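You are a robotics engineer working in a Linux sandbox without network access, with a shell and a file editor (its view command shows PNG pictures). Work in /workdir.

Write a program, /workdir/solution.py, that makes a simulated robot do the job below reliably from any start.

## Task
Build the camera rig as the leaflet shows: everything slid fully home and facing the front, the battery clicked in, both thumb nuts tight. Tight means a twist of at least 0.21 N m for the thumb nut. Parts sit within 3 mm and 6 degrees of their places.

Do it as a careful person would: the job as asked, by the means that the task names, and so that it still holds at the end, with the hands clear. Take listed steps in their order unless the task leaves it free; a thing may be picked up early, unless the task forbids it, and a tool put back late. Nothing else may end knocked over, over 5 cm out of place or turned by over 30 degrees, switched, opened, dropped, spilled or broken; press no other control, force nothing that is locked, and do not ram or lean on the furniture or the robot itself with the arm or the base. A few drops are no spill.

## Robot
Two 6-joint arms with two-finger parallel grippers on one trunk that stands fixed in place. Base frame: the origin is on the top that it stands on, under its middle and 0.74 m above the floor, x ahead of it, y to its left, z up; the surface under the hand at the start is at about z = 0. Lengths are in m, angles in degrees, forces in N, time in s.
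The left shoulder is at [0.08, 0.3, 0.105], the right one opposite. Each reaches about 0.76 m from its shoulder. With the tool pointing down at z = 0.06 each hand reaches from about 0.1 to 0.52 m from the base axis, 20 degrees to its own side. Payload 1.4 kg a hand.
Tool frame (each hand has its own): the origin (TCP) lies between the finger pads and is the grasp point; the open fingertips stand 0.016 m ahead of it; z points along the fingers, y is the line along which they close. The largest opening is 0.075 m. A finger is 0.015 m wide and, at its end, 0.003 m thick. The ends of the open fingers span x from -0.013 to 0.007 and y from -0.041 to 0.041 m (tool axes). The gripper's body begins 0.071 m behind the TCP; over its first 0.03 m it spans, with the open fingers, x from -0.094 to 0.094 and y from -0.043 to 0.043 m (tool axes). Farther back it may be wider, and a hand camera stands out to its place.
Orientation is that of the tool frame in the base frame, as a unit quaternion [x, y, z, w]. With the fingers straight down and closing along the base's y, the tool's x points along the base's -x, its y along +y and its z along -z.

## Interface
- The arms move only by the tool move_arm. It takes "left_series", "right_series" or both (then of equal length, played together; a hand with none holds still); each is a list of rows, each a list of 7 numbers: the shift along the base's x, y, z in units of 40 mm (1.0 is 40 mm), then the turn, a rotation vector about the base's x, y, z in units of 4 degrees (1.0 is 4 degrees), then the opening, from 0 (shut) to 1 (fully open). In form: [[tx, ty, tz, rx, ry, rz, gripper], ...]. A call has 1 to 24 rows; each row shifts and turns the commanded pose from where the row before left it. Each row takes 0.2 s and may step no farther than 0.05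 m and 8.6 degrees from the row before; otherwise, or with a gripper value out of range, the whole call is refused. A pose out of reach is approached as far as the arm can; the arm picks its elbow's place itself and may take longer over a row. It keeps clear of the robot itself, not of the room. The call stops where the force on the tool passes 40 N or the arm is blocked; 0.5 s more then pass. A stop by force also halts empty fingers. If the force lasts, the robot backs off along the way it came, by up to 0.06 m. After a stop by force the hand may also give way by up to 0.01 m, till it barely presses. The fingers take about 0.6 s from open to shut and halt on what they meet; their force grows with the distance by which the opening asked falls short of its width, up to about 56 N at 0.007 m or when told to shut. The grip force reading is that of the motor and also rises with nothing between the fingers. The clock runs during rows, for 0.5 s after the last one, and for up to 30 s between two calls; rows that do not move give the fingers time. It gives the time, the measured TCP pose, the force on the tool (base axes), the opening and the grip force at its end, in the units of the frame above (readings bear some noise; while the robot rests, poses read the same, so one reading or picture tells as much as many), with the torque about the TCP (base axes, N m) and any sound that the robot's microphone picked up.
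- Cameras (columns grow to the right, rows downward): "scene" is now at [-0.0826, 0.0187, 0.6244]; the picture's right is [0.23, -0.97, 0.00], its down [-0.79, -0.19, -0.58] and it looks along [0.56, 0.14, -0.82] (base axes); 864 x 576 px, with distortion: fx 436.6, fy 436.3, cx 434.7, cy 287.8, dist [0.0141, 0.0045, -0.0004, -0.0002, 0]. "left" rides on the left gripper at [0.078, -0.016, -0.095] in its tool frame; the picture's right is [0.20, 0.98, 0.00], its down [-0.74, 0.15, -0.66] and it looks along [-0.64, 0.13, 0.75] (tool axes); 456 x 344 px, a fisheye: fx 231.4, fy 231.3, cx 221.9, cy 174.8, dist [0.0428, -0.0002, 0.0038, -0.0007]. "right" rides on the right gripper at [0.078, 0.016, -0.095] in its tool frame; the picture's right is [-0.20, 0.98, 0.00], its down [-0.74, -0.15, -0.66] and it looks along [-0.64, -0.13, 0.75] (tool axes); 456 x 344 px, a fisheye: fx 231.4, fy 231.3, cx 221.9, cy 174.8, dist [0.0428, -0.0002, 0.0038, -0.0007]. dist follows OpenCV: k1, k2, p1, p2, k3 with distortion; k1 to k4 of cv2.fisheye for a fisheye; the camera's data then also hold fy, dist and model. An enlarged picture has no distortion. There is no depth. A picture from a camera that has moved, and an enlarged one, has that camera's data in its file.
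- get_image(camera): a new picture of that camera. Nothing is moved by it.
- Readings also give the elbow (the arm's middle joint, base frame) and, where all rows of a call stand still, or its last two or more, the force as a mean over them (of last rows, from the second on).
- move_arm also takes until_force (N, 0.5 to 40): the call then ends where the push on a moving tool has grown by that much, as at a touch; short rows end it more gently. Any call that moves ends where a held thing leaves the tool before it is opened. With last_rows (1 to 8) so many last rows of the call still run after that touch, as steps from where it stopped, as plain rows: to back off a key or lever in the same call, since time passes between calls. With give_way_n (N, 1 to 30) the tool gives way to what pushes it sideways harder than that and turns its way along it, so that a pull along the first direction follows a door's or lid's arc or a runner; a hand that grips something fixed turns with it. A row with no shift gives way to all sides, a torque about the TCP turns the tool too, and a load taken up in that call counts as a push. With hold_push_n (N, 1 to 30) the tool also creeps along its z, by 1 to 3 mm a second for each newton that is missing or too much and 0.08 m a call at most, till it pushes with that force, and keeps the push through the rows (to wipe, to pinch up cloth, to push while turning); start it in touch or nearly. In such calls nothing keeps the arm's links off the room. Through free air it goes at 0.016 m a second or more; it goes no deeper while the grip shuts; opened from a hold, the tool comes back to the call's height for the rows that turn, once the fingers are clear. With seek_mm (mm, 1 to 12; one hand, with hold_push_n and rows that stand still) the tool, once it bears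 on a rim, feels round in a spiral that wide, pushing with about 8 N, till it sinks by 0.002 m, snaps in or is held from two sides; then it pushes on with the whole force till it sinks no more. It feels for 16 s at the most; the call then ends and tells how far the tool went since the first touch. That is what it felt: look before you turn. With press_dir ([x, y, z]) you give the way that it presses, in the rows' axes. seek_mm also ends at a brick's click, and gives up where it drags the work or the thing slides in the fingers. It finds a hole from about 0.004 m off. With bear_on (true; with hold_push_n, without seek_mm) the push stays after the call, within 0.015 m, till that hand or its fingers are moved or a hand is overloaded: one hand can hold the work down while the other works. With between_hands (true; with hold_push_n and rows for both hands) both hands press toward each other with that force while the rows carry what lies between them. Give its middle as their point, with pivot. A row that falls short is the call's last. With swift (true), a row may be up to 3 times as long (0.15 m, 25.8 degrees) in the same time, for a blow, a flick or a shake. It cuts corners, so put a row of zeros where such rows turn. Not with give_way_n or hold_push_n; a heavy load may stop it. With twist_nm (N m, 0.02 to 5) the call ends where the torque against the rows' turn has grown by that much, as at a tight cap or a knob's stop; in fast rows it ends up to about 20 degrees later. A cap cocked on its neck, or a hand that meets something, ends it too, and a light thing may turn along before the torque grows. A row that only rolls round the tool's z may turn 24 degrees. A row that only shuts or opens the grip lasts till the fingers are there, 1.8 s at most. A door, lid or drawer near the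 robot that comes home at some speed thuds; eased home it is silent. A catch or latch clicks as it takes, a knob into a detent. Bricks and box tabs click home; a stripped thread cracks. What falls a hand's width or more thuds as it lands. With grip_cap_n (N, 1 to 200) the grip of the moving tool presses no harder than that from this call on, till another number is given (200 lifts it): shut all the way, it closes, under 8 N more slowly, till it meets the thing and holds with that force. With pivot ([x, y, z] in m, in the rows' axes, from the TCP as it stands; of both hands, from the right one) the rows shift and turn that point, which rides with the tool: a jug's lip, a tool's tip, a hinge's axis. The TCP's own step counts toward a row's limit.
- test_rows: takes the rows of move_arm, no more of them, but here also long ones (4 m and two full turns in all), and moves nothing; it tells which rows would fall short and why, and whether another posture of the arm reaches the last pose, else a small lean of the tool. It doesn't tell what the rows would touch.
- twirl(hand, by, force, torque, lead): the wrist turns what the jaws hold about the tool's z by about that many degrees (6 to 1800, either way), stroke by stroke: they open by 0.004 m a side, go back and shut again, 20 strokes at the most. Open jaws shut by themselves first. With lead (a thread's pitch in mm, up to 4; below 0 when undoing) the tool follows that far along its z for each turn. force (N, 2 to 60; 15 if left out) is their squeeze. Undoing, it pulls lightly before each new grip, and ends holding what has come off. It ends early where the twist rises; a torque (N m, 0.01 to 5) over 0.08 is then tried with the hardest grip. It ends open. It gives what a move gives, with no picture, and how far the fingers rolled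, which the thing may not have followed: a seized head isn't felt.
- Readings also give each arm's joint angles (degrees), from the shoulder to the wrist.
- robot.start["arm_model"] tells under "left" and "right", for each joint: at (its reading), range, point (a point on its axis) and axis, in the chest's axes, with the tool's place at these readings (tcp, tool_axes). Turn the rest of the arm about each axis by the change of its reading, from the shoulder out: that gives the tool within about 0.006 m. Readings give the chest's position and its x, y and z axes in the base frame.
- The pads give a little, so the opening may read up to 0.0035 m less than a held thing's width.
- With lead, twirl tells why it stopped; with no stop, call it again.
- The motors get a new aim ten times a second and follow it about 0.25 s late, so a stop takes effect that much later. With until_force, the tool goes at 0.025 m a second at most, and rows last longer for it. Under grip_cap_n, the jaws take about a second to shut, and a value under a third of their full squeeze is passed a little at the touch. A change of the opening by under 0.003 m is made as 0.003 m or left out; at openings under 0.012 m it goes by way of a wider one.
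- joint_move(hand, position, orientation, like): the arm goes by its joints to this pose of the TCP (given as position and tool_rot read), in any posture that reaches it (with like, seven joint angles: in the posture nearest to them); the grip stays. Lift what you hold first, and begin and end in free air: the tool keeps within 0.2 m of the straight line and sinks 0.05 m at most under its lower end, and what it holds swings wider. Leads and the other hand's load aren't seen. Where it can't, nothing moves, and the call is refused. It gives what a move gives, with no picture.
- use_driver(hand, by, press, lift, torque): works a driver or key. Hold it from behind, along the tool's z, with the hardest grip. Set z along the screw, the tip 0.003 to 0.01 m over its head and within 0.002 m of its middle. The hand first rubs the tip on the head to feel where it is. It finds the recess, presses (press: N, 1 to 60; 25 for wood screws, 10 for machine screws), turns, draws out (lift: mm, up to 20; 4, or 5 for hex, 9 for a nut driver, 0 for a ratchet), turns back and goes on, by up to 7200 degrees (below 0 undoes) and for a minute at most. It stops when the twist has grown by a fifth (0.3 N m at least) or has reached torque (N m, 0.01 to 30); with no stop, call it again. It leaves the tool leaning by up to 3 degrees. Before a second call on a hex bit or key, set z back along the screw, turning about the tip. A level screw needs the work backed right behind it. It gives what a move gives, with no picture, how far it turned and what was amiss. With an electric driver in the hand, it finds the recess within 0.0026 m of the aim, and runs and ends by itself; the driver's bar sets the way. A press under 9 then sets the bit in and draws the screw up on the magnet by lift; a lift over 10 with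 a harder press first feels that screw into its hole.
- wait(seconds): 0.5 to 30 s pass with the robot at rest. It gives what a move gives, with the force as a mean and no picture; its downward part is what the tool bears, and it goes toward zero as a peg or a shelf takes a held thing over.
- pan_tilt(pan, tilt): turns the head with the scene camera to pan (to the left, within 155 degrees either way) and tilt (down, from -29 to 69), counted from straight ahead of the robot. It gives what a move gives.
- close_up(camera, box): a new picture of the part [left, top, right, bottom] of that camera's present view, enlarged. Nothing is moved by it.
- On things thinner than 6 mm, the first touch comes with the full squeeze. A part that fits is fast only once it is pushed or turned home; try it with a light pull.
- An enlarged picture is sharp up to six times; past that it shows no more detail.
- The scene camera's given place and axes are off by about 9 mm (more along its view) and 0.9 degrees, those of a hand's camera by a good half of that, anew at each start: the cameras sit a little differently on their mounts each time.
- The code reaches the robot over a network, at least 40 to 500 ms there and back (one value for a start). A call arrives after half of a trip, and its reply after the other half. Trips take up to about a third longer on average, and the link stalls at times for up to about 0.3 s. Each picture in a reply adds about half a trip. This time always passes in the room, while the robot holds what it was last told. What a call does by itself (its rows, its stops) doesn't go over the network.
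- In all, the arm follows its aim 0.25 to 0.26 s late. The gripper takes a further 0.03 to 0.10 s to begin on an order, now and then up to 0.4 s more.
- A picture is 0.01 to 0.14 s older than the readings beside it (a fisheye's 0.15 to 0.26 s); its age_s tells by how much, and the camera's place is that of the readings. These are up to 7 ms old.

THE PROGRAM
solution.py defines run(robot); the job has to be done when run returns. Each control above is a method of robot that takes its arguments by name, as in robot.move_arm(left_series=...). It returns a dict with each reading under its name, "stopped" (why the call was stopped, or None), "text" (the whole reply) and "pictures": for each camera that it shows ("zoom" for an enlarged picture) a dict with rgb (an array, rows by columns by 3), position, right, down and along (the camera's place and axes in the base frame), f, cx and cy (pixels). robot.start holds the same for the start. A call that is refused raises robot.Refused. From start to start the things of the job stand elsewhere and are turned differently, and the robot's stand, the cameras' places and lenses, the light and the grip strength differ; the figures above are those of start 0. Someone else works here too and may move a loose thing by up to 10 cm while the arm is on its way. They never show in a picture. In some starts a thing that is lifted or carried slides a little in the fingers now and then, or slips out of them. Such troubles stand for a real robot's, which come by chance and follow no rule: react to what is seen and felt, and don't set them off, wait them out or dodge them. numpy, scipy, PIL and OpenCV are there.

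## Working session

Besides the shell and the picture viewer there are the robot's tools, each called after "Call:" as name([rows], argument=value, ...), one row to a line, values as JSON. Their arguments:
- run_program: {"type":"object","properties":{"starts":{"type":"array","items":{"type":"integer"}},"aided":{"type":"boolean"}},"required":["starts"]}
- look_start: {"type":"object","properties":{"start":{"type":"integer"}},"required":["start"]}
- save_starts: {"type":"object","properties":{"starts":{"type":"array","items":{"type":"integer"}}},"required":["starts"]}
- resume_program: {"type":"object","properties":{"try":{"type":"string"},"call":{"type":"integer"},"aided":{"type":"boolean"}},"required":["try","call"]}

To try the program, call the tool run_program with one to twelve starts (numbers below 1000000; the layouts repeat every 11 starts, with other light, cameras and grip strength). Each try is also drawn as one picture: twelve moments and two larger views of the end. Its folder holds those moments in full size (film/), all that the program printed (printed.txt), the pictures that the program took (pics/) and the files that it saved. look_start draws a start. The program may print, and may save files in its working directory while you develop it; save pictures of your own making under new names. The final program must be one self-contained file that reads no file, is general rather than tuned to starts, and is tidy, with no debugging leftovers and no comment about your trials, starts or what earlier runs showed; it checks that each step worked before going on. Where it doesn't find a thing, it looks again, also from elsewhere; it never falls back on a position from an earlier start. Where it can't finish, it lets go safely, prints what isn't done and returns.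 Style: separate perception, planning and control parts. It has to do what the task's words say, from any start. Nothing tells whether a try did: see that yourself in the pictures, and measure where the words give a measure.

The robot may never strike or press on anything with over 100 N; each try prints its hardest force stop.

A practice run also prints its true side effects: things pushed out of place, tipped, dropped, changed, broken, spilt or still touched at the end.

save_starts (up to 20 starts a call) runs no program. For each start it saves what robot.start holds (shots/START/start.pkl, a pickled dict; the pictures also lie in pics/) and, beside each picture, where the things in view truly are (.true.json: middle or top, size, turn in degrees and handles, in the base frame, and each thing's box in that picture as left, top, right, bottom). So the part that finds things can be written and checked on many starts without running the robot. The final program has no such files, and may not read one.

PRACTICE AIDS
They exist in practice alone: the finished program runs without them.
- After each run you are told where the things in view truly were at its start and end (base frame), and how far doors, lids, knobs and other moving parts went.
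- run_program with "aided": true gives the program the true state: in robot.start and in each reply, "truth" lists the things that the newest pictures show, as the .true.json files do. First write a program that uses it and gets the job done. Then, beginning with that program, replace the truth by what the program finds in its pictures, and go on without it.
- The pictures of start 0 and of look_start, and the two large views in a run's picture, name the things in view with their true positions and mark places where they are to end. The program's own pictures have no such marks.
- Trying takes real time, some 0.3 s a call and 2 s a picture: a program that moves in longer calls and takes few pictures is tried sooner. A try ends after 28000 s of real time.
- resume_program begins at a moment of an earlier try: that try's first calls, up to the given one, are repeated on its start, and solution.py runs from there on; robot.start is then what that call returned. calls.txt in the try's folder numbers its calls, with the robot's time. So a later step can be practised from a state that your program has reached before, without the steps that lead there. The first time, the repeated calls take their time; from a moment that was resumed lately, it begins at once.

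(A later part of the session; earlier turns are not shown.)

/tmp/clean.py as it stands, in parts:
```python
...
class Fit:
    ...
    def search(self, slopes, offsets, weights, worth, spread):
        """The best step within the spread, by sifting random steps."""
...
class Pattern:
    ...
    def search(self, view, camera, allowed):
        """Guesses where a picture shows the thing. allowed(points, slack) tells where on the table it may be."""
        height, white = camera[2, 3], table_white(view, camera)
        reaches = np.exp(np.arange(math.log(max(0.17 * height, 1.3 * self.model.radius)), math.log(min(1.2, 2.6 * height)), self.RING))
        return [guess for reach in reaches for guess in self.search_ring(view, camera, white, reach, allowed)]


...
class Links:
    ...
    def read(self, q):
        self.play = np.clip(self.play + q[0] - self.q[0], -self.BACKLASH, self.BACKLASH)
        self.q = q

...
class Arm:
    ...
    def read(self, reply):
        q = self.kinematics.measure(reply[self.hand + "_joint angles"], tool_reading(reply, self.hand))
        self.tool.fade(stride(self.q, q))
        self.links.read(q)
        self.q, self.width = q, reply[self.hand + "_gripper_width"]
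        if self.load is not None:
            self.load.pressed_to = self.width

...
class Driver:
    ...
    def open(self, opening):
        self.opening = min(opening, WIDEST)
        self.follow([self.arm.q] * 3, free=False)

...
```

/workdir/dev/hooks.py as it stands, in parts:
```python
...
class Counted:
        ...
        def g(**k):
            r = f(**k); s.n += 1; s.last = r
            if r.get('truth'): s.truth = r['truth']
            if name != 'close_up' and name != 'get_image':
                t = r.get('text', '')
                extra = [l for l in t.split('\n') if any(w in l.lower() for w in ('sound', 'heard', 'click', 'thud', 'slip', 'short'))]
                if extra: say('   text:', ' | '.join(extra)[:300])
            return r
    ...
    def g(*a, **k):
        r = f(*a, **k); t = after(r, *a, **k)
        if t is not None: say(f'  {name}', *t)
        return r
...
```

```bash
cd /workdir; cat src/f_world.py; cat dev/d1.py; cat dev/c1.py; cat dev/m10.py
```

```text
# =====================================================================================
# Perception: the arms, the cameras and the things, kept up to date by looking
# =====================================================================================

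WIDEST = 0.075
BERTH = 0.02
NOWHERE = shift(z=-2)
INVENTORY = ("stand", "easel", "holder", "filter", "camera", "battery", "hood", "grip", "grip", "bar", "nut", "nut",
             "light", "microphone", "windshield")


def tool_reading(reply, hand):
    return pose(reply[hand + "_position"], Rotation.from_quat(reply[hand + "_tool_rot"]).as_matrix())


class Camera(Frame):
    """A camera on its mount; `wide` is a full picture of it, which tells its lens."""

    def __init__(self, belief, name, parent, local, deviations, wide):
        super().__init__(belief, parent, local, deviations)
        self.name, self.wide = name, wide

    def pixels(self, points):
        return self.wide.project(apply(inv(self.pose()), points))

    def sees(self, point, border=10):
        return apply(inv(self.pose()), point)[2] > 0.03 and bool(self.wide.shows(self.pixels(point), border))

    def window(self, centre, radius):
        """The box in the full picture round a ball, or None if that takes about the whole picture."""
        size = self.wide.size
        pixels = self.pixels(centre + radius * np.vstack([self.pose()[:3, :2].T, -self.pose()[:3, :2].T]))
        shape = size / size[1] if self.name == "scene" else np.ones(2)
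        half = max((np.ptp(pixels, axis=0) / shape).max(), size[1] / 7) * shape / 2
        if half[1] > 0.42 * size[1]:
            return None
        middle = np.clip((pixels.min(0) + pixels.max(0)) / 2, half + 1, size - half - 1)
        return [int(round(v)) for v in (*(middle - half), *(middle + half))]


class Arm:
    """What is known of one arm. Its readings place the TCP best in the middle of its field, pointing down."""

    ZEROED_AT = np.array([0, 25, 75, 80, 0, 0]) * DEG

    def __init__(self, belief, hand, start):
        self.hand, self.kinematics = hand, Kinematics(hand, start["arm_model"][hand])
        reading = tool_reading(start, hand)
        self.q, self.width, self.load = self.kinematics.solve(reading)[0], start[hand + "_gripper_width"], None
        self.links = Links(belief, self.kinematics, self.ZEROED_AT)
        self.tool = Slack(belief, self.links)
        self.tool.expect(None, self.kinematics.tool(self.ZEROED_AT), spread_of(2.5, 90))
        self.links.read(self.q)
        wide = View(start["pictures"][hand], hand)
        self.camera = Camera(belief, hand, self.tool, inv(reading) @ wide.given, spread_of(np.array([4, 4, 7]), 0.35), wide)

    def read(self, reply):
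        q = self.kinematics.measure(reply[self.hand + "_joint angles"], tool_reading(reply, self.hand))
        self.tool.fade(stride(self.q, q))
        self.links.read(q)
        self.q, self.width = q, reply[self.hand + "_gripper_width"]
        if self.load is not None:
            self.load.pressed_to = self.width

    def true_tool(self, q):
        """Where the tool truly is at these readings."""
        return self.links.footing() @ self.kinematics.tool(q + self.links.bends(q)) @ self.tool.local

    def posture_for(self, T, rough=False):
        """The readings at which the tool truly has this pose, and their room to the joints' ends."""
        q, room = self.kinematics.solve(inv(self.links.footing()) @ T @ inv(self.tool.local))
        q = q - (self.links.errors[:6] if rough else self.links.bends(q))
        return q, np.minimum(room, np.minimum(q - self.kinematics.low, self.kinematics.high - q).min(-1))

    def tool_for(self, T):
        """The tool's pose that gives the load this pose."""
        return T @ inv(self.load.local)

    def folded(self, swing=110):
        """The posture in which the arm is drawn in, swung so many degrees to its own side."""
        return np.array([-self.kinematics.sign * swing, -25, 100, 75, 0, 0]) * DEG

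    def hand_pieces(self, width):
        """Fingers and palm in the tool's axes."""
        return [(finger, shift(y=side * width / 2)) for side, finger in zip(SIDES, FINGERS)] + [(PALMS[self.hand], np.eye(4))]

    def link_piece(self, q, berth=0.0):
        rods = [Drum(a / MM, b / MM, (radius + berth) / MM, WHITE, drawn=False)
                for (a, b), radius in zip(self.kinematics.limbs(q), Kinematics.LIMB_RADII)]
        return Model(rods), inv(self.kinematics.tool(q))

    def fingers(self):
        return self.hand_pieces(self.width)[:2]

    def pieces(self, berth=0.0):
        return self.hand_pieces(self.width) + [self.link_piece(self.q, berth)]


class Sighting:
    """How well a frame's models fit one picture, and what that tells of its pose."""

    def __init__(self, world, view, camera, frame, pieces, leeway=0.0):
        self.camera, self.seen = camera, frame.pose_in(camera)
        belief, eye = world.belief, camera.pose()
        corners = np.vstack([apply(local, model.corners) for model, local in pieces])
        centre, radius = corners.mean(0), np.linalg.norm(np.ptp(corners, axis=0)) / 2
        self.floor, self.leeway = scatter(spread_of(0.3, 0.3 * MM / radius / DEG), pose(centre)), leeway
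        slopes = frame.slopes(camera)
        prior = slopes @ belief.covariance @ slopes.T + self.floor + leeway
        follow = belief.covariance @ slopes.T @ np.linalg.inv(prior)
        stray = 2.5 * math.sqrt(np.trace(prior[:3, :3]))
        others = [(other.pose(), other.slopes(None) @ follow, parts)
                  for other, parts in world.in_line(camera, frame, apply(frame.pose(), centre), radius + stray)]
        eye_follows = camera.slopes(None) @ follow

        def place(x):
            moved = eye @ twist_pose(eye_follows @ x)
            own = moved @ self.seen @ twist_pose(x)
            poses = [own @ local for _, local in pieces]
            for T, follows, parts in others:
                T = T @ twist_pose(follows @ x)
                poses += [T @ local for _, local in parts]
            return [moved], poses

        models = [model for model, _ in pieces + [part for *_, parts in others for part in parts]]
        fit = Fit([view], models, range(len(pieces)), place, prior).run(searches=1 + (stray > 3 * MM) + (stray > 0.02))
        self.fit, self.score, self.length = fit, fit.score, sum(fit.length.values())
        self.shown = self.length > min(0.03, 1.5 * radius)
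        self.good = self.shown and self.score > 0.5
        self.evidence = (self.score - 0.65) * self.length / (6 * MM)
        sharpness = np.linalg.inv(fit.covariance)
        self.information, self.pull = sharpness - fit.prior, sharpness @ fit.x

    def beats(self, other):
        """Whether this fit, which had more leeway, is clearly the better one."""
        return self.good and self.score > max(0.7, other.score + 0.06 + 0.008 / self.length) and self.length > 0.6 * other.length

    def pose(self):
        """Where the first model lies by this fit."""
        return self.fit.place(self.fit.x)[1][0]

    def believe(self, frame):
        frame.belief.covariance[frame.slots, frame.slots] += self.leeway
        blur = np.linalg.inv(np.eye(6) + self.information @ self.floor)
        frame.belief.update(frame, self.camera, self.seen, blur @ self.information, blur @ self.pull)


class World:
    """Everything on the table."""

    def __init__(self, robot):
        self.robot, self.belief, self.setbacks = robot, Belief(), 0
        self.arms = [Arm(self.belief, hand, robot.start) for hand in HANDS]
        self.bodies = [Body(self.belief, kind, NOWHERE, np.zeros(6)) for kind in INVENTORY]
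        self.on_table, self.mistakes, self.failed_grasps = [arm.kinematics.base[:2] for arm in self.arms], [], []
        wide = View(robot.start["pictures"]["scene"], "scene")
        self.neck = Frame(self.belief, None, wide.given, spread_of(0.3, 0.04))
        self.scene = Camera(self.belief, "scene", self.neck, np.eye(4), spread_of(np.array([6, 6, 12]), 0.7), wide)
        self.plates = Body(self.belief, "plates", np.eye(4), spread_of(0.3, 0.03))

    @property
    def wall(self):
        """A plane just behind the easel, past which no arm goes."""
        easel = self.the("easel")
        T = easel.pose() if easel.was_seen() else flat_pose(0.8, 0, -math.pi / 2)
        return np.append(-T[:3, 1], T[:3, 1] @ T[:3, 3] + 0.2)

    def the(self, kind):
        return next(body for body in self.bodies if body.kind == kind)

    def known(self):
        return [body for body in self.bodies if not body.astray]

    def missing(self):
        return [body for body in self.bodies if body.astray]

    def lose(self, body):
        """Marks a thing as missed, and forgets a place that was never borne out; the filter and its holder go together."""
        pair = self.the("filter"), self.the("holder")
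        together = body in pair and not pair[0].tumbled and np.linalg.norm(pair[0].centre() - pair[1].centre()) < 0.04
        mistaken = (pair[1] if together else body).found_from is not None
        for missed in pair if together else [body]:
            missed.astray, missed.found_from = True, None
            if mistaken:
                self.mistakes.append((missed.kind, missed.centre()))
                missed.place(None, NOWHERE, np.zeros(6))

    def read(self, reply):
        for arm in self.arms:
            arm.read(reply)

    def loose(self):
        return [body for body in self.known() if body.kind in HANDLINGS and body.parent is None]

    def other(self, arm):
        return next(other for other in self.arms if other is not arm)

    def things(self, without=()):
        return [(POLE, np.eye(4))] + [(body.model, body.pose()) for body in self.bodies if body not in without]

    def obstacles(self, arm, without=()):
        """Models and poses of all that an arm has to keep off."""
        other = self.other(arm)
        return self.things([arm.load, *without]) + [(model, other.tool.pose() @ local) for model, local in other.pieces(BERTH)]

    def obstacles_when_parked(self, arm, without):
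        """The same once the other arm is folded away."""
        other = self.other(arm)
        model, local = other.link_piece(other.folded(), BERTH + 0.01)
        return self.things(without) + [(model, other.true_tool(other.folded()) @ local)]

    def family(self, body):
        """A thing and all that it is fitted on, from the stand up."""
        return (self.family(body.parent) if body.parent in self.bodies else []) + [body]

    def in_view(self, camera):
        """The frames, with their pieces, that a camera may show."""
        groups = [(body, body.pieces()) for body in self.known()]
        groups += [(self.plates, [(POLE, np.eye(4))])] * (camera is not self.scene)
        return groups + [(arm.tool, arm.fingers() if camera is arm.camera else arm.pieces()) for arm in self.arms]

    def screens(self, camera, without=None):
        """Models and poses of all that may hide something from a camera."""
        return [(model, frame.pose() @ local) for frame, pieces in self.in_view(camera) if frame is not without
                for model, local in pieces]

    def in_line(self, camera, frame, centre, radius):
        """The frames, with their pieces, that a camera sees before or behind a ball."""
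        eye = camera.pose()[:3, 3]

        def cone(point, size):
            return unit(point - eye), math.asin(min(1.0, size / np.linalg.norm(point - eye)))

        axis, angle = cone(centre, radius)
        for other, pieces in self.in_view(camera):
            cones = [cone(apply(other.pose() @ local, model.centre), model.radius) for model, local in pieces]
            near = [piece for piece, (way, width) in zip(pieces, cones)
                    if width > 1.5 or math.acos(np.clip(way @ axis, -1, 1)) < angle + width]
            if near and other is not frame:
                yield other, near

    def turn_head(self, pan, tilt):
        self.read(self.robot.pan_tilt(pan=float(np.clip(pan, -150, 150)), tilt=float(np.clip(tilt, -25, 68))))
        self.scene.wide = self.picture(self.scene)
        self.neck.place(None, self.scene.wide.given, spread_of(0.3, 0.04))
        return self.scene.wide

    def face(self, point):
        way = point - self.scene.pose()[:3, 3]
        return self.turn_head(math.atan2(point[1], point[0]) / DEG, math.atan2(-way[2], math.hypot(*way[:2])) / DEG)

    def picture(self, camera, centre=None, radius=None):
        """A new picture: the full one, or a ball enlarged."""
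        if camera is self.scene and centre is not None and not camera.sees(centre, 70):
            self.face(centre)
        window = None if centre is None else camera.window(centre, radius)
        if window is None:
            return View(self.robot.get_image(camera=camera.name)["pictures"][camera.name], camera.name)
        return View(self.robot.close_up(camera=camera.name, box=window)["pictures"]["zoom"], camera.name)

    def best_sighting(self, view, camera, body):
        """Fits a thing to a picture; where it does not fit well, it may have moved a little."""
        best = Sighting(self, view, camera, body, body.pieces())
        for factor, enough in ((1.0, 1.0 if body.grasp is None else 1.2), (6.0, 0.75)):
            if best.shown and best.score < enough:
                wider = Sighting(self, view, camera, body, body.pieces(), factor * body.play())
                best = wider if wider.beats(best) else best
        return best

    def observe(self, view, camera, body):
        sighting = self.best_sighting(view, camera, body)
        if sighting.good:
            sighting.believe(body)
        return sighting

    def look(self, camera, bodies, centre=None, radius=None):
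        """Takes one picture and refines these bodies by it, one after the other."""
        view = self.picture(camera, centre, radius)
        return {body: self.observe(view, camera, body) for body in bodies}

    def picture_of(self, camera, body):
        stray = 2.5 * math.sqrt(np.linalg.eigvalsh(body.doubt(camera)[:3, :3])[-1])
        return self.picture(camera, body.centre(), body.model.radius + stray + 8 * MM)

    def look_at(self, camera, body):
        return self.observe(self.picture_of(camera, body), camera, body)

    def look_at_load(self, arm):
        """Looks how a load lies in the fingers, and tells whether it was seen. It may have swung round between the pads."""
        def evidence(angle):
            body.local = pads @ turn(Y, angle * DEG) @ inv(pads) @ local
            sightings = [Sighting(self, view, camera, body, body.pieces(), 2 * body.play()) for camera, view in views]
            return sum(sighting.evidence for sighting in sightings if sighting.shown) + 4 * (angle == 0)

        body, local, pads = arm.load, arm.load.local, pose(arm.load.grasp.pinch.contact())
        view = self.picture_of(arm.camera, body)
        sighting = self.best_sighting(view, arm.camera, body)
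        if sighting.good and sighting.score > 1.0:
            sighting.believe(body)
            return True
        middle = apply(arm.tool.pose(), pads[:3, 3])
        radius = np.linalg.norm(body.centre() - middle) + body.model.radius + 0.015
        views = [(camera, self.picture(camera, middle, radius)) for camera in (arm.camera, self.scene)]
        angle = max(range(-100, 101, 20), key=evidence)
        if evidence(angle) < 2:
            body.local = local
            return False
        if angle:
            body.loosen(spread_of([4, 0.3, 4], [1, 10, 1]), inv(body.local) @ pads)
        return any([self.observe(view, camera, body).good for camera, view in views])

    def find_mount(self, arm):
        """Learns where a hand's camera sits from the open fingers that it shows."""
        view = self.picture(arm.camera, apply(arm.tool.pose(), [-0.005, 0, 0]), 0.058)
        sighting = Sighting(self, view, arm.camera, arm.tool, arm.fingers())
        if sighting.good:
            sighting.believe(arm.tool)
        return sighting.good
exec(open('dev/c1.py').read())
job=load('/workdir/runs/085_start166/state_right_grip.pkl'); w=job.world
F=[]
with open('runs/085_start166/follow.pkl','rb') as f:
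    try:
        while True: F.append(pickle.load(f))
    except EOFError: pass
for e in F[-8:]: print(e['hand'],np.round(e['q']/DEG),e['load'])
bar=w.the('bar'); j=JOINTS[5]
leg=plan_leg(w,bar,j,w.the('stand')); print(describe(leg), apply(leg.goal,bar.model.centre), leg.taker.grasp.pinch)
L,R=w.arms
def setq(a,q): a.links.read(q); a.q=q
ql=L.posture_for(leg.goal@leg.pick.tool()@shift(z=-0.035))[0]; qr=R.posture_for(leg.goal@leg.taker.tool())[0]
print(np.round(ql/DEG),np.round(qr/DEG))
setq(L,ql); setq(R,qr); R.width=0.030; L.width=0.04
bar.place(None,leg.goal,np.zeros(6)); job.handler.take(bar,leg.taker)
d=job.drivers[L]; d.opening=0.04; sp=d.space()
post=np.array([L.folded(s) for s in (110,125,95,140)]); print('clear',sp.clearance(np.array([ql,*post])), 'height',sp.height(ql[None]))
print(L.tool.pose().round(2)); print(R.tool.pose().round(2)); print(L.kinematics.limbs(ql).round(2)); print(R.kinematics.limbs(qr).round(2))
for dem in [(0.025,0.11),(0.025,0),(0.01,0)]:
    t=time.time(); way=Router(sp,ql,post[0],*dem).find(); print(dem,way and len(way),time.time()-t)
import sys; sys.path.insert(0,'/workdir/dev')
exec(open('dev/env.py').read())
import pickle, json
CFG={}; LAYOUTS=json.load(open('dev/layouts.json'))
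os.chdir('/tmp'); exec(open('/workdir/dev/hooks.py').read()); os.chdir('/workdir')
class Dummy: start=None; Refused=Exception
ROBOT=Counted(Dummy())
CFG['draw']=0
def pic_of(d): return dict(d['pic'],rgb=cv2.imdecode(d['pic']['jpg'],1))
def offline(run):
    S,D=pickle.load(open(f'runs/{run}/data.pkl','rb')); r=Dummy(); r.start=S; return Counted(r),D
def set_arms(w,d):
    for a,q,p in zip(w.arms,d['q'],d['play']):
        a.tool.fade(stride(a.q,q)); a.links.read(q); a.links.play=p; a.q=q
RUNS=[f'033_start{n}' for n in [110,*range(100,110),9]]
class Stop(BaseException): pass
_fit = Job.fit
def _f(s, joint, tol):
    if s.fitting is None and (s.done or ['start'])[-1] not in s.__dict__.setdefault('saved', []):
        s.saved.append((s.done or ['start'])[-1]); save(s, s.saved[-1])
        if CFG.get('until') == s.saved[-1]: raise Stop
    say('=====', joint.name, f'cpu {time.process_time():.0f}', time.strftime('%H:%M:%S'))
    if s.world.setbacks > CFG.get('setbacks', 99): raise Stop
    _fit(s, joint, tol)
Job.fit = _f
def run(robot):
    global ROBOT
    ROBOT = Counted(robot)
    if 'state' in CFG: job = load('/workdir/runs/' + CFG['state'])
    else:
        if robot.start.get('truth'): TRUE.extend(layout_of(robot))
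        job = Job(ROBOT)
    JOB.append(job)
    if 'depth' in CFG: job.handler.cradle_depth = CFG['depth'] * MM
    try:
        if 'state' in CFG: job.scout.start = lambda: None
        if CFG.get('until') == 'found':
            job.persist(job.scout.start, 1); job.persist(lambda: job.scout.find_missing(8), 1); say('END', [f'{b.kind[:4]} {off(b.kind, b.pose())} c{b.certainty:.0f}' for b in job.world.known()], 'MISSING', [b.kind for b in job.world.missing()])
        else: job.run()
    except Stop: pass
    say('FINISHED', job.done, f'cpu {time.process_time():.0f}', time.strftime('%H:%M:%S'))
```

```bash
cd /workdir; cat src/h_looks.py; grep -E "TROUBLE|CRASH|FINISHED|=====" runs/085_start159/log.txt | cut -c1-200; grep -n -iE "hood" runs/085_start159/log.txt | cut -c1-220 | head -60
```

```text
# =====================================================================================
# Planning: where to look from
# =====================================================================================

def plan_lookout(world, arms, points, weights, distance, gap, subject=None, earlier=()):
    """An arm, and a posture high in free air, from which its camera sees the most of some points.

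    They are best seen from about the given distance, and not from the side of an earlier eye.
    """
    random, options = np.random.default_rng([world.setbacks, len(earlier), len(points)]), []
    heaviest = np.argsort(-weights)[:120]
    points, weights = points[heaviest], weights[heaviest] / weights[heaviest].sum()
    middle = weights @ points
    for arm in arms:
        limits = np.array([110, 180, 180, 180, 50, 110]) * DEG
        low, high = np.maximum(arm.kinematics.low + 10 * DEG, -limits), np.minimum(arm.kinematics.high - 10 * DEG, limits)
        q = random.uniform(low, high, (40000, 6))
        tools = arm.true_tool(q)
        fits = (tools[:, 2, 3] > 0.15) & (tools[:, 2, 3] < 0.35) & (tools[:, 2, 2] < 0) & (arm.kinematics.outreach(q) > 0.12)
        q, tools = q[fits], tools[fits]
        cameras = tools @ arm.camera.local
        ways = points - cameras[:, None, :3, 3]
        lengths = np.linalg.norm(ways, axis=2)
        ways /= lengths[..., None]
        ahead = unit(cameras[:, :3, 2] - 0.15 * cameras[:, :3, 1])
        worth = np.clip(((ways @ ahead[..., None])[..., 0] - 0.78) / 0.1, 0, 1) * (ways[..., 2] < -0.45) * (ways[..., 2] > -0.97)
        worth *= weights / (1 + (lengths / distance) ** 4)
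        for eye in earlier:
            worth *= np.clip(np.linalg.norm(unit(cameras[:, :3, 3] - middle) - unit(eye - middle), axis=1) / 0.7, 0.05, 1)[:, None]
        worth /= (1 + 0.3 * stride(arm.q, q))[:, None]
        space = Space(arm, world.obstacles_when_parked(arm, []), world.wall, WIDEST)
        best = np.argsort(-worth.sum(1))[:400]
        best = best[space.height(q[best]) > 0.15][:200]
        screens = [(body.model, body.pose()) for body in world.known() if body is not subject] + [(POLE, np.eye(4))]
        for i in best[space.clearance(q[best], gap + MM) > gap][:20] if len(best) else ():
            fingers = [(model, tools[i] @ local) for model, local in arm.hand_pieces(WIDEST)[:2]]
            options.append((worth[i] @ unhidden(screens + fingers, cameras[i, :3, 3], points), arm, q[i]))
    return [option[1:] for option in sorted(options, key=lambda option: -option[0]) if option[0] > 0]


def plan_overlook(space, tool):
    """A posture above a tool's pose, clear of the things on the table if that can be had."""
    arm = space.arm
    inward = unit((arm.kinematics.base - tool[:3, 3]) * [1, 1, 0])
    rise = max(0.0, 0.125 - space.height(arm.posture_for(tool[None])[0])[0])
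    postures, costs = [], []
    for share, nearer in itertools.product((1.0, 0.7, 0.4, 0.0), (0.0, 0.04, 0.08)):
        q = arm.posture_for(pose(share * rise * Z + nearer * inward) @ tool)[0]
        postures.append(np.clip(q, arm.kinematics.low + 4 * DEG, arm.kinematics.high - 4 * DEG))
        costs.append(0.05 * (1 - share) + 0.2 * nearer + 0.2 * stride(q, postures[-1]) + 0.3 * max(0.0, 35 * DEG - q[2]))
    postures = np.array(postures)
    return postures[(np.array(costs) - 3 * space.clearance(postures, 0.025)).argmin()]
94 ===== camera cpu 53 18:48:59
176 ===== battery cpu 65 18:51:27
224 ===== hood cpu 70 18:53:06
268 TROUBLE the hood is not where it was
268 ===== hood cpu 81 18:54:16
298 TROUBLE no grasp takes the hood to its seat
298 ===== hood cpu 102 18:55:14
301 TROUBLE no grasp takes the hood to its seat
301 ===== hood cpu 114 18:55:35
304 TROUBLE no grasp takes the hood to its seat
304 ===== hood cpu 127 18:55:58
308 TROUBLE no grasp takes the hood to its seat
308 ===== hood cpu 141 18:56:24
312 TROUBLE no grasp takes the hood to its seat
312 ===== hood cpu 155 18:56:53
360 ===== left grip cpu 162 18:58:12
394 ===== right grip cpu 165 18:59:08
436 ===== top bar cpu 168 19:00:33
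500 ===== left nut cpu 179 19:02:31
655 ===== right nut cpu 186 19:10:54
816 ===== light cpu 193 19:19:50
870 ===== microphone cpu 198 19:22:10
926 ===== filter cpu 202 19:23:49
960 ===== windshield cpu 206 19:24:47
1031 FINISHED ['camera', 'battery', 'hood', 'left grip', 'right grip', 'top bar', 'left nut', 'right nut', 'light', 'microphone', 'filter', 'windshield'] cpu 215 19:26:53
7:12   search scene missing ['holder', 'filter', 'camera', 'battery', 'hood', 'grip', 'grip', 'bar', 'nut', 'nut', 'light', 'microphone', 'windshield'] cpu 5
14:27   trials s hood [ g0.70 f0.71 e3] [ g0.69 f0.72 e3] [ g0.62 f0.48 e-22] [ g0.69 f0.72 e3]
17:28   trials s hood [ g0.61 f0.56 e-5] [ g0.59 f0.61 e-3] [ g0.57 f0.59 e-3] [ g0.59 f0.58 e-4]
18:29   trials s hood 
19:30   trials s hood [ g0.67 f0.71 e3] [ g0.67 f0.59 e-5]
20:31   trials s hood [ g0.67 f0.72 e3] [ g0.67 f0.67 e1]
21:32   trials s hood [ g0.57 f0.66 e1] [ g0.54 f0.64 e-0] [ g0.53 f0.62 e-2] [ g0.57 f0.63 e-1]
28:35   trials s hood [ g0.59 f0.52 e-16] [ g0.55 f0.40 e-21] [ g0.44 f0.51 e-12] [ g0.44 f0.34 e-26]
35:39   trials s hood [ g0.48 f0.41 e-21] [ g0.45 f0.41 e-23] [ g0.48 f0.41 e-24]
38:45   trials s hood [ g0.55 f0.62 e-2] [ g0.52 f0.71 e2] [ g0.46 f0.59 e-3] [ g0.52 f0.68 e1]
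40:46   trials s hood [ g0.34 f1.13 e12]
41:46   accept hood  cert 16 [ 0.4  -0.42  0.02]
126:106      see r hood 0.27 820mm [-8.3 -2.7 -4.1 -0.6 1.3 0.7]  BAD
127:106   lose hood
128:106   bear_out hood lost
129:107   trials r hood [ g0.64 f0.79 e7] [ g0.62 f0.84 e9] [ g0.57 f0.84 e10] [ g0.57 f0.84 e10]
130:107   accept hood  cert 0 [ 0.69 -0.47  0.03]
138:115      see r hood 0.45 825mm [-3.1 5.4 -2.0 0.5 -0.0 -0.7]  BAD
139:115   lose hood
140:115   bear_out hood lost
141:116   trials r hood [ g0.63 f0.68 e2] [ g0.61 f0.68 e1] [ g0.60 f0.64 e-1] [ g0.63 f0.66 e1]
142:117   trials r hood [ g0.58 f0.67 e2] [ g0.56 f0.66 e1] [ g0.52 f0.70 e5] [ g0.52 f0.67 e2]
143:118   trials r hood 
144:119   trials r hood [ g0.66 f0.70 e3] [ g0.60 f0.72 e3] [ g0.53 f0.68 e1] [ g0.60 f0.70 e2]
145:120   trials r hood [ g0.59 f0.69 e2] [ g0.57 f0.66 e1] [ g0.59 f0.71 e3]
151:125   search right missing ['hood', 'grip'] cpu 59
155:132   trials l hood [ g0.45 f0.61 e-2] [ g0.42 f0.77 e7] [ g0.42 f0.71 e3] [ g0.42 f0.81 e10]
156:132   accept hood  cert 3 [0.58 0.06 0.03]
161:135   bear_out hood open
269:224 ===== hood cpu 70 18:53:06
270:224   plan_leg hood r(0, 0, 38)50deg cost 6.3 put [ 0.32 -0.12]
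271:229      see r hood 0.32 836mm [0.5 4.7 5.7 0.5 -0.4 0.3]  BAD
272:230      see r hood 0.30 828mm [-0.8 3.5 3.9 0.2 0.6 1.3]  BAD
273:230   lose hood
274:231   recall hood False
275:232   trials r hood 
276:233   trials r hood [ g0.56 f0.67 e1] [ g0.55 f0.59 e-3] [ g0.49 f0.70 e3]
277:234   trials r hood [ g0.46 f0.66 e1] [ g0.45 f0.60 e-3] [ g0.46 f0.71 e3]
278:235   trials r hood [ g0.45 f0.57 e-5] [ g0.45 f0.71 e3] [ g0.45 f0.71 e3]
279:236   trials r hood [ g0.44 f0.34 e-22] [ g0.42 f0.26 e-27] [ g0.42 f0.34 e-15] [ g0.42 f0.34 e-11]
280:236   search right missing ['hood'] cpu 72
289:240   recall hood False
290:241   trials r hood [ g0.50 f0.41 e-27] [ g0.50 f0.48 e-14] [ g0.50 f0.41 e-27]
291:242   trials r hood [ g0.49 f0.67 e1] [ g0.47 f0.64 e-1] [ g0.44 f0.43 e-12] [ g0.49 f0.64 e-1]
292:243   trials r hood [ g0.45 f0.45 e-15] [ g0.45 f0.41 e-18] [ g0.42 f0.41 e-26] [ g0.45 f0.41 e-27]
293:244   trials r hood [ g0.47 f0.32 e-42] [ g0.43 f0.35 e-31] [ g0.42 f0.25 e-51] [ g0.43 f0.30 e-45]
294:244   search right missing ['hood'] cpu 75
295:251   recall hood False
296:252   trials s hood [ g0.63 f0.52 e-7] [ g0.63 f0.48 e-11]
297:253   trials s hood [ g0.67 f0.74 e3] [ g0.62 f0.52 e-12] [ g0.67 f0.67 e1]
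298:254   trials s hood [ g0.61 f0.61 e-2] [ g0.59 f0.58 e-4] [ g0.58 f0.62 e-2] [ g0.58 f0.63 e-1]
299:255   trials s hood 
300:256   trials s hood [ g0.58 f0.65 e-0] [ g0.56 f0.67 e1] [ g0.53 f0.63 e-1] [ g0.56 f0.65 e-0]
301:256   search scene missing ['hood'] cpu 78
308:259   recall hood False
309:260   trials r hood [ g0.34 f0.56 e-5] [ g0.34 f0.56 e-5]
310:261   trials r hood [ g0.38 f0.30 e-24] [ g0.34 f0.34 e-28]
311:262   trials r hood [ g0.49 f0.67 e1] [ g0.41 f0.67 e1] [ g0.39 f0.56 e-4]
312:263   trials r hood 
313:263   search right missing ['hood'] cpu 80
```

```bash
cd /workdir; sed -n '1,60p;314,420p' runs/085_start159/log.txt | cut -c1-170 | grep -vE "^\S+\s+see " ; ls runs/085_start159/pics | head -30
```

```text
11   trials s stand [ g0.74 f1.18 e246] [ g0.51 f0.73 e36] [ g0.74 f0.73 e37]
11   accept stand  cert 16 [0.42 0.3  0.08]
12   trials s easel [ g0.69 f1.05 e331]
12   accept easel  cert 16 [0.66 0.3  0.2 ]
12   search scene missing ['holder', 'filter', 'camera', 'battery', 'hood', 'grip', 'grip', 'bar', 'nut', 'nut', 'light', 'microphone', 'windshield'] cpu 5
24   trials s nut [ g0.80 f1.22 e16]
24   accept nut  cert 16 [0.29 0.27 0.01]
25   trials s grip [ g0.73 f0.99 e20]
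25   accept grip  cert 16 [0.18 0.18 0.05]
26   trials s windshield [ g0.82 f0.94 e15] [ g0.79 f0.72 e2] [ g0.82 f0.73 e3]
26   accept windshield  cert 13 [ 0.48 -0.11  0.02]
27   trials s hood [ g0.70 f0.71 e3] [ g0.69 f0.72 e3] [ g0.62 f0.48 e-22] [ g0.69 f0.72 e3]
27   trials s light [ g0.74 f1.14 e44] [ g0.69 f0.78 e16] [ g0.67 f0.62 e-2] [ g0.74 f0.78 e17]
27   accept light  cert 16 [0.46 0.04 0.03]
28   trials s hood [ g0.61 f0.56 e-5] [ g0.59 f0.61 e-3] [ g0.57 f0.59 e-3] [ g0.59 f0.58 e-4]
29   trials s hood 
30   trials s hood [ g0.67 f0.71 e3] [ g0.67 f0.59 e-5]
31   trials s hood [ g0.67 f0.72 e3] [ g0.67 f0.67 e1]
32   trials s hood [ g0.57 f0.66 e1] [ g0.54 f0.64 e-0] [ g0.53 f0.62 e-2] [ g0.57 f0.63 e-1]
33   trials s microphone [ g0.59 f1.03 e27] [ g0.51 f0.66 e0] [ g0.59 f0.65 e-0]
33   accept microphone  cert 16 [0.32 0.05 0.02]
34   trials s bar [ g0.29 f0.34 e-56] [ g0.20 f0.28 e-69] [ g0.29 f0.29 e-57]
34   trials s holder [ g0.63 f0.96 e34]
34   accept holder  cert 16 [0.38 0.07 0.01]
35   trials s camera [ g0.35 f0.26 e-82] [ g0.34 f0.33 e-68] [ g0.34 f0.33 e-71] [ g0.34 f0.32 e-67]
35   trials s hood [ g0.59 f0.52 e-16] [ g0.55 f0.40 e-21] [ g0.44 f0.51 e-12] [ g0.44 f0.34 e-26]
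36   trials s camera [ g0.38 f0.31 e-33] [ g0.38 f0.32 e-35]
37   trials s camera [ g0.41 f0.46 e-30] [ g0.33 f0.42 e-42] [ g0.30 f0.43 e-46] [ g0.41 f0.33 e-57]
37   trials s grip [ g0.40 f0.49 e-8]
38   trials s camera [ g0.40 f0.42 e-36] [ g0.35 f0.45 e-38] [ g0.31 f0.44 e-44] [ g0.40 f0.34 e-55]
38   trials s grip [ g0.39 f0.46 e-9] [ g0.39 f0.48 e-7]
39   trials s camera [ g0.37 f0.24 e-73] [ g0.33 f0.29 e-52] [ g0.33 f0.25 e-48]
39   trials s hood [ g0.48 f0.41 e-21] [ g0.45 f0.41 e-23] [ g0.48 f0.41 e-24]
42   trials s grip [ g0.25 f0.45 e-12] [ g0.17 f0.34 e-18]
45   trials s grip [ g0.34 f0.51 e-6]
45   trials s hood [ g0.55 f0.62 e-2] [ g0.52 f0.71 e2] [ g0.46 f0.59 e-3] [ g0.52 f0.68 e1]
46   trials s grip [ g0.34 f0.47 e-6] [ g0.33 f0.33 e-18] [ g0.31 f0.26 e-23]
46   trials s hood [ g0.34 f1.13 e12]
46   accept hood  cert 16 [ 0.4  -0.42  0.02]
49   trials s grip [ g0.20 f0.44 e-12] [ g0.19 f0.38 e-16] [ g0.18 f0.42 e-14]
50   trials s grip 
51   trials s grip 
54   trials s bar [ g0.29 f0.34 e-51] [ g0.19 f0.24 e-62] [ g0.29 f0.28 e-53]
54   trials s grip [ g0.26 f0.35 e-13] [ g0.23 f0.39 e-15] [ g0.17 f0.39 e-14]
55   trials s bar 
56   trials s bar [ g0.20 f0.27 e-63] [ g0.19 f0.22 e-64] [ g0.15 f0.29 e-59] [ g0.15 f0.28 e-61]
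57   trials s nut [ g0.21 f0.22 e-7] [ g0.15 f0.21 e-14] [ g0.14 f0.24 e-13]
58   trials s bar [ g0.20 f0.54 e-19] [ g0.20 f0.31 e-60] [ g0.20 f0.40 e-44]
58   search scene missing ['camera', 'battery', 'grip', 'bar', 'nut'] cpu 43
60   go_to_lookout 20 left [0.32 0.27 0.21]
62   bear_out nut ok
63   trials l camera [ g0.72 f1.05 e94] [ g0.47 f0.31 e-72] [ g0.47 f0.31 e-73] [ g0.72 f0.64 e-3]
63   accept camera  cert 16 [0.45 0.54 0.04]
64   trials l nut [ g0.81 f1.21 e16]
64   accept nut  cert 16 [0.41 0.46 0.01]
65   trials l bar [ g0.40 f1.25 e142] [ g0.28 f0.95 e65] [ g0.40 f0.96 e68]
264   go_to_lookout 40 right [ 0.45 -0.08  0.17]
266   recall hood False
267   trials r hood [ g0.57 f0.36 e-23] [ g0.56 f0.45 e-12] [ g0.52 f0.42 e-13] [ g0.56 f0.44 e-14]
268   trials r hood [ g0.51 f0.59 e-3] [ g0.51 f0.58 e-4]
268   search right missing ['hood'] cpu 81
268 TROUBLE the hood is not where it was
268 ===== hood cpu 81 18:54:16
269   go_to_lookout 40 right [ 0.5  -0.03  0.19]
271   recall hood False
272   trials r hood [ g0.51 f0.32 e-42] [ g0.48 f0.46 e-18] [ g0.47 f0.32 e-42] [ g0.48 f0.30 e-36]
273   trials r hood 
274   trials r hood [ g0.54 f0.34 e-42] [ g0.49 f0.34 e-33] [ g0.44 f0.36 e-28] [ g0.44 f0.32 e-39]
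275   trials r hood [ g0.45 f0.58 e-3] [ g0.40 f0.58 e-3] [ g0.40 f0.57 e-4]
276   trials r hood [ g0.44 f0.69 e2] [ g0.43 f0.66 e1] [ g0.42 f0.42 e-29] [ g0.44 f0.66 e1]
276   search right missing ['hood'] cpu 83
283   recall hood False
284   trials s hood [ g0.71 f0.73 e4] [ g0.65 f0.59 e-5] [ g0.71 f0.72 e4]
285   trials s hood 
286   trials s hood [ g0.63 f0.59 e-3] [ g0.62 f0.60 e-2] [ g0.61 f0.51 e-7] [ g0.62 f0.56 e-4]
287   trials s hood [ g0.59 f0.62 e-2] [ g0.57 f0.66 e0] [ g0.57 f0.63 e-1]
288   trials s hood [ g0.59 f0.67 e1] [ g0.58 f0.61 e-2] [ g0.57 f0.60 e-3] [ g0.59 f0.66 e0]
288   search scene missing ['hood'] cpu 87
290   go_to_lookout 40 right [ 0.59 -0.2   0.21]
292   recall hood False
293   trials r hood [ g0.46 f0.67 e1] [ g0.46 f0.64 e-0]
294   trials r hood [ g0.47 f1.01 e11]
294   accept hood  cert 16 [0.79 0.1  0.02]
294   search right missing [] cpu 88
295   go_to_lookout 24 right [ 0.54 -0.03  0.26]
297   lose hood
297   bear_out hood lost
298   trials r hood [ g0.47 f0.76 e4] [ g0.47 f0.77 e5]
298   accept hood  cert 1 [0.47 0.32 0.02]
298   search right missing [] cpu 89
298   go_to_lookout 0 None None
298   plan_leg NONE
298 TROUBLE no grasp takes the hood to its seat
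298 ===== hood cpu 102 18:55:14
299   go_to_lookout 10 right [0.45 0.13 0.21]
301   bear_out hood ok
301   plan_leg NONE
301 TROUBLE no grasp takes the hood to its seat
301 ===== hood cpu 114 18:55:35
302   go_to_lookout 2 right [0.47 0.13 0.21]
304   bear_out hood ok
304   plan_leg NONE
304 TROUBLE no grasp takes the hood to its seat
304 ===== hood cpu 127 18:55:58
306   go_to_lookout 10 right [ 0.49 -0.01  0.25]
308   bear_out hood ok
308   plan_leg NONE
308 TROUBLE no grasp takes the hood to its seat
308 ===== hood cpu 141 18:56:24
310   go_to_lookout 12 right [0.5  0.08 0.27]
312   bear_out hood ok
312   plan_leg NONE
312 TROUBLE no grasp takes the hood to its seat
312 ===== hood cpu 155 18:56:53
313   go_to_lookout 2 right [ 0.49 -0.01  0.23]
315   lose hood
000_left.json
000_left.png
000_right.json
000_right.png
000_scene.json
000_scene.png
001_zoom.json
001_zoom.png
002_zoom.json
002_zoom.png
003_zoom.json
003_zoom.png
004_zoom.json
004_zoom.png
006_scene.json
006_scene.png
008_scene.json
008_scene.png
010_scene.json
010_scene.png
011_zoom.json
011_zoom.png
012_zoom.json
012_zoom.png
022_scene.json
022_scene.png
024_scene.json
024_scene.png
026_scene.json
026_scene.png
```

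```bash
cd /workdir; sed -n '420,450p' runs/085_start159/log.txt | cut -c1-170; python3 - <<'E'
import cv2,numpy as np
ims=[cv2.imread(f'runs/085_start159/pics/{n}_scene.png') for n in ('022','024','026')]
ims.append(np.zeros_like(ims[0]))
cv2.imwrite('out/a.png',np.vstack([np.hstack(ims[:2]),np.hstack(ims[2:])]))
E
```

```text
315   lose hood
315   bear_out hood lost
315      see r grip 0.54 41mm [-0.1 0.1 0.0 0.0 0.0 0.0] 
316   trials r hood [ g0.51 f0.66 e2] [ g0.50 f0.57 e-9] [ g0.51 f0.49 e-11]
316   search right missing ['hood'] cpu 156
319   go_to_lookout 40 left [0.24 0.42 0.18]
320      see l stand 0.98 1306mm [1.9 0.4 0.5 -0.0 -0.1 -0.3] 
320      see l nut 0.94 161mm [-0.1 -0.3 -0.1 -0.1 -0.0 -0.0] 
321   trials l hood [ g0.73 f1.24 e70] [ g0.66 f0.94 e37] [ g0.73 f0.93 e37]
321   accept hood  cert 16 [0.28 0.61 0.03]
321   search left missing [] cpu 158
322   go_to_lookout 40 left [0.24 0.59 0.22]
324      see l hood 1.05 594mm [1.5 0.7 -0.6 0.2 0.4 -0.1] 
324   bear_out hood ok
324      see l grip 0.92 355mm [0.8 0.7 -0.1 0.0 -0.1 -1.0] 
324      see l nut 1.12 33mm [2.8 4.5 -0.3 0.0 0.0 0.0] WIDE
324      see l nut 0.70 195mm [-0.9 -0.4 1.0 0.1 -0.1 -0.1] 
324      see l stand 1.02 677mm [-0.3 0.1 -0.3 -0.0 0.0 -0.0] 
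324   plan_leg hood l(0, 0, 25)40deg cost 1.4 seat
326      see l hood 0.95 800mm [-0.0 0.6 -0.6 -0.3 0.1 0.0] 
327   trials l hood [ g0.85 f1.30 e87] [ g0.74 f0.95 e45] [ g0.85 f0.95 e45]
327   accept hood  cert 16 [0.28 0.61 0.03]
327   overlook True
329      see l hood 1.32 900mm [1.0 -1.2 1.2 -0.1 0.1 -0.2] 
331      see l hood 1.29 933mm [-1.0 0.0 0.6 -0.2 0.0 0.0] 
332   reach [-0.3 -1.1 -0.5 -0.0 0.4 -0.1]
333   seize 55.3/56 35
335      see l hood 1.28 1048mm [-0.4 0.3 0.5 -0.0 0.2 0.0] 
335   check_load [-1.1 -0.1 0.3 0.2 0.0 -0.1]
338      see l hood 1.17 1026mm [-0.2 0.3 0.0 0.1 0.0 0.2] 
338   check_load [-1.0 -0.2 0.2 0.2 0.1 -0.0]
```

View /workdir/out/a.png

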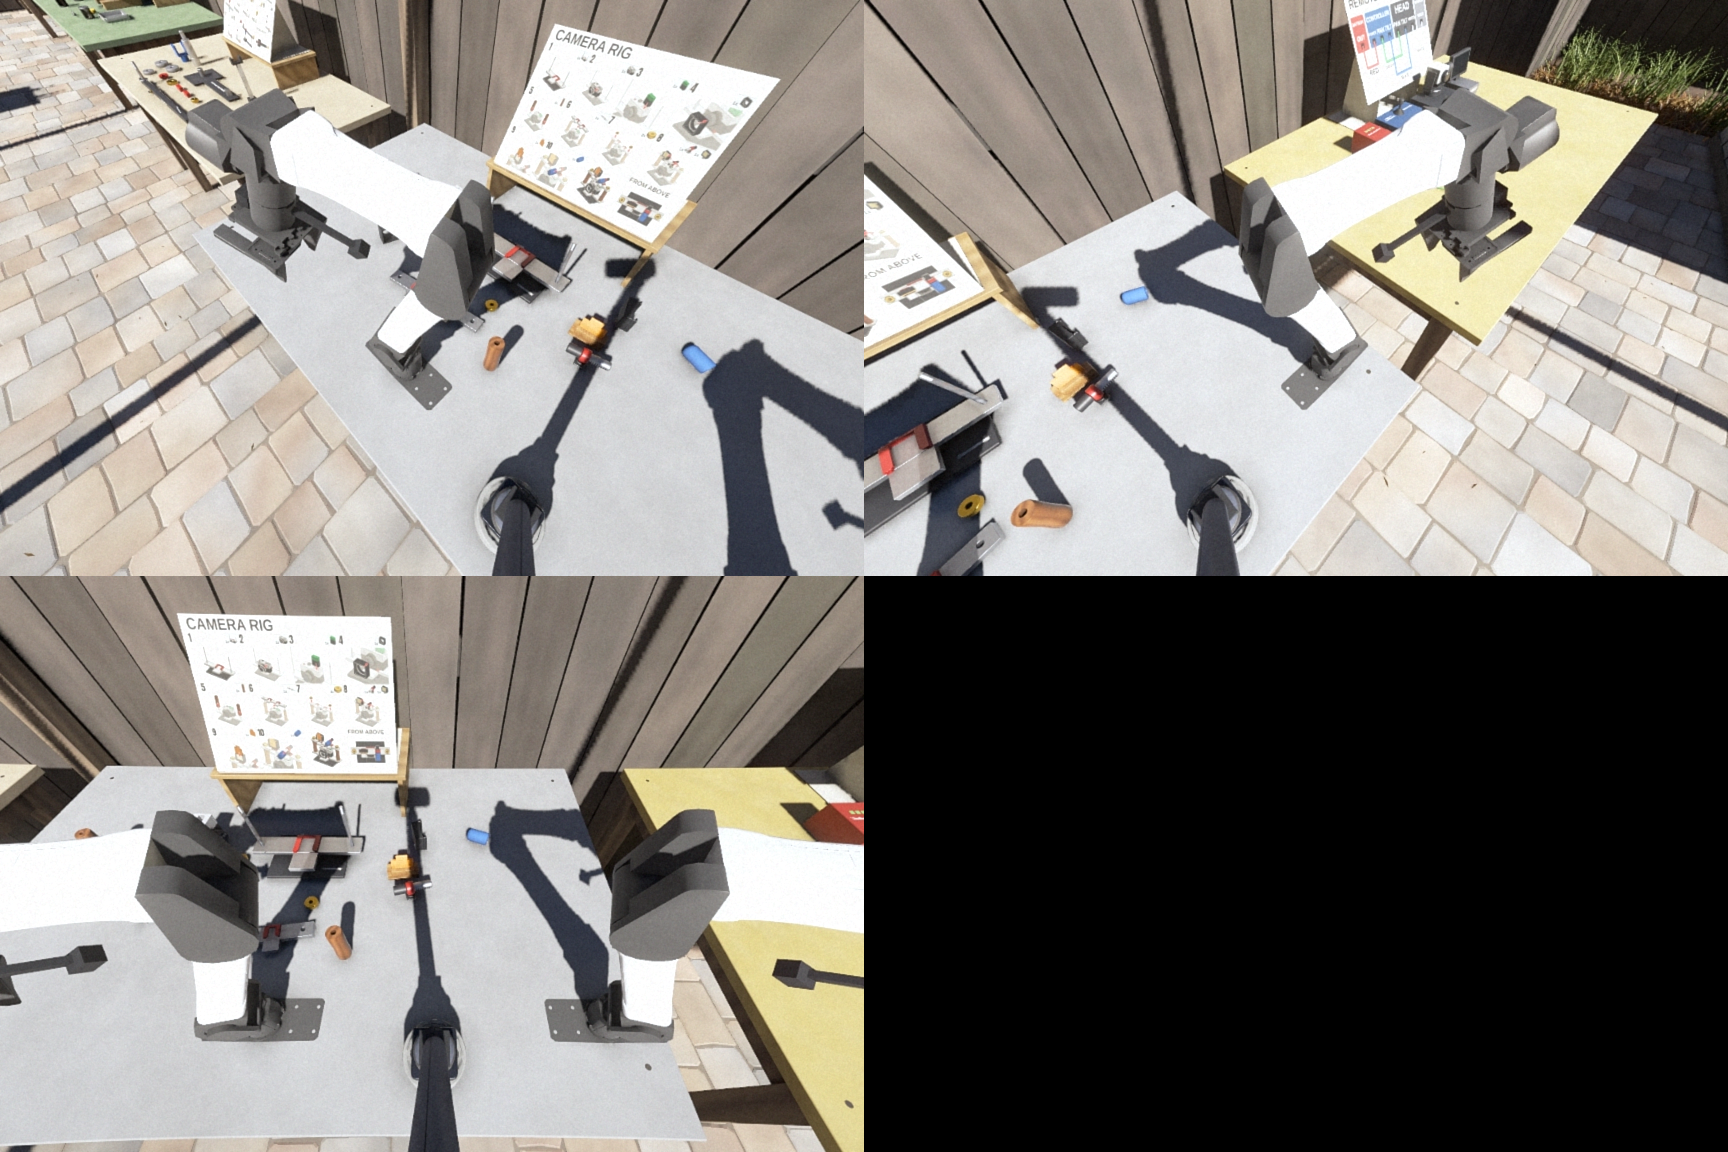

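```bash
cd /workdir; cat > dev/s9.py <<'E'
import glob,re,collections,numpy as np
rows=collections.defaultdict(list)
for f in sorted(glob.glob('runs/0[78]*/log.txt')):
    L=open(f).read().split('\n'); last={}
    for i,l in enumerate(L):
        m=re.match(r'\d+\s+trials (\w) (\w+) (.*)',l)
        if m:
            t=re.findall(r'g([\d.]+) f([-\d.]+) e([-\d]+)',m[3])
            if t: last[m[2]]=(m[1],max(((float(a),float(b),float(c)) for a,b,c in t),key=lambda x:x[2]))
        m=re.match(r'\d+\s+accept (\w+)',l)
        if m and m[1] in last:
            out='?'
            for k in L[i+1:]:
                if re.search(r'accept %s'%m[1],k) and m[1] not in('grip','nut'): break
                mm=re.search(r'bear_out %s (ok|lost)'%m[1],k)
                if mm: out=mm[1]; break
                if re.search(r'lose %s'%m[1],k): out='lost'; break
            rows[m[1]].append((out,*last[m[1]],f[5:-8]))
for k,v in rows.items():
    ok=np.array([r[2] for r in v if r[0]=='ok']).reshape(-1,3)
    print(k,len(v),'ok',len(ok), 'f pct',np.percentile(ok[:,1],[0,5,20,50]).round(2) if len(ok) else '', 'e pct',np.percentile(ok[:,2],[0,5,20,50]).round(0) if len(ok) else '')
    print('    lost',[(r[1],r[2][1],r[2][2],r[3][-3:]) for r in v if r[0]=='lost'])
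    if k=='hood': print('    low ok',sorted([(r[2][2],r[2][1],r[1],r[3][-3:]) for r in v if r[0]=='ok'])[:12])
E
python3 dev/s9.py; sed -n 155,175p runs/085_start159/log.txt | cut -c1-150
```

```text
windshield 49 ok 48 f pct [0.86 0.92 0.96 1.01] e pct [ 7.  9. 13. 15.]
    lost [('s', 1.01, 22.0, '153')]
stand 43 ok 0 f pct  e pct 
    lost []
easel 43 ok 0 f pct  e pct 
    lost []
light 48 ok 44 f pct [0.95 0.99 1.03 1.1 ] e pct [25. 26. 31. 40.]
    lost [('s', 0.85, 15.0, '140'), ('l', 0.79, 11.0, '141')]
grip 110 ok 88 f pct [0.83 0.9  0.95 1.03] e pct [10. 14. 17. 22.]
    lost []
nut 95 ok 86 f pct [1.14 1.21 1.24 1.28] e pct [14. 16. 17. 18.]
    lost [('s', 1.28, 17.0, '165'), ('s', 1.36, 20.0, '165')]
microphone 50 ok 46 f pct [0.81 0.86 0.92 0.99] e pct [11. 15. 20. 25.]
    lost []
hood 76 ok 45 f pct [0.77 0.92 1.11 1.17] e pct [ 5. 27. 48. 59.]
    lost [('l', 0.78, 6.0, '122'), ('r', 0.91, 11.0, '125'), ('l', 0.77, 5.0, '133'), ('s', 0.75, 10.0, '136'), ('s', 0.76, 6.0, '144'), ('l', 0.8, 9.0, '146'), ('s', 0.81, 6.0, '147'), ('l', 0.77, 3.0, '148'), ('l', 0.82, 8.0, '148'), ('l', 0.78, 7.0, '148'), ('l', 1.06, 56.0, '151'), ('r', 0.77, 5.0, '155'), ('s', 0.86, 8.0, '158'), ('r', 0.88, 12.0, '158'), ('r', 0.85, 10.0, '158'), ('s', 0.84, 10.0, '158'), ('r', 0.91, 13.0, '158'), ('s', 0.78, 7.0, '158'), ('r', 0.87, 11.0, '158'), ('r', 0.79, 8.0, '158'), ('r', 0.78, 5.0, '158'), ('s', 0.8, 8.0, '158'), ('s', 1.13, 12.0, '159'), ('r', 0.84, 10.0, '159'), ('l', 0.81, 10.0, '159'), ('r', 1.01, 11.0, '159'), ('l', 0.75, 9.0, '166')]
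    low ok [(5.0, 0.77, 'r', '159'), (10.0, 1.01, 'r', '133'), (27.0, 0.92, 's', '128'), (28.0, 0.92, 's', '139'), (29.0, 0.94, 's', '150'), (35.0, 1.04, 's', '161'), (39.0, 1.05, 'r', '151'), (46.0, 1.17, 'l', '146'), (48.0, 1.09, 's', '143'), (48.0, 1.14, 's', '162'), (49.0, 1.12, 's', '165'), (50.0, 1.23, 'r', '157')]
camera 54 ok 46 f pct [0.99 1.01 1.04 1.09] e pct [ 78.  84.  90. 100.]
    lost [('s', 0.8, 20.0, '166')]
battery 48 ok 47 f pct [0.86 0.91 0.98 1.09] e pct [13. 15. 19. 27.]
    lost []
holder 45 ok 44 f pct [0.8  0.96 1.02 1.12] e pct [22. 37. 47. 60.]
    lost []
bar 47 ok 44 f pct [0.83 1.04 1.15 1.2 ] e pct [ 24.  90. 111. 128.]
    lost []
132   trials l hood [ g0.45 f0.61 e-2] [ g0.42 f0.77 e7] [ g0.42 f0.71 e3] [ g0.42 f0.81 e10]
132   accept hood  cert 3 [0.58 0.06 0.03]
133   trials l grip 
133   search left missing ['grip'] cpu 60
134   go_to_lookout 39 left [0.49 0.04 0.2 ]
135      see l light 1.00 431mm [-1.4 3.9 -4.8 0.0 0.3 -0.2] 
135   bear_out hood open
135      see l windshield 0.87 204mm [-5.3 1.2 2.8 0.3 0.4 -0.2] 
135   search left missing ['grip'] cpu 61
137   go_to_lookout 38 left [0.26 0.64 0.18]
138      see l camera 1.11 1158mm [-4.1 -1.7 -2.5 0.2 0.2 0.0] 
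139   trials l grip [ g0.76 f1.17 e31]
139   accept grip  cert 16 [0.42 0.77 0.05]
139   search left missing [] cpu 62
140   go_to_lookout 21 left [0.45 0.72 0.22]
142      see l grip 1.05 263mm [-1.3 2.4 -1.8 0.2 -0.1 -2.6] 
142   bear_out grip ok
142   plan_leg camera l(0, -15, 39.5)40deg cost 1.1 seat
144      see l camera 1.07 1183mm [0.5 0.9 -3.0 0.2 -0.1 -0.2] 
144      see l battery 0.94 280mm [-1.2 0.6 -0.2 -0.5 0.2 -0.2] 
144   overlook True
```

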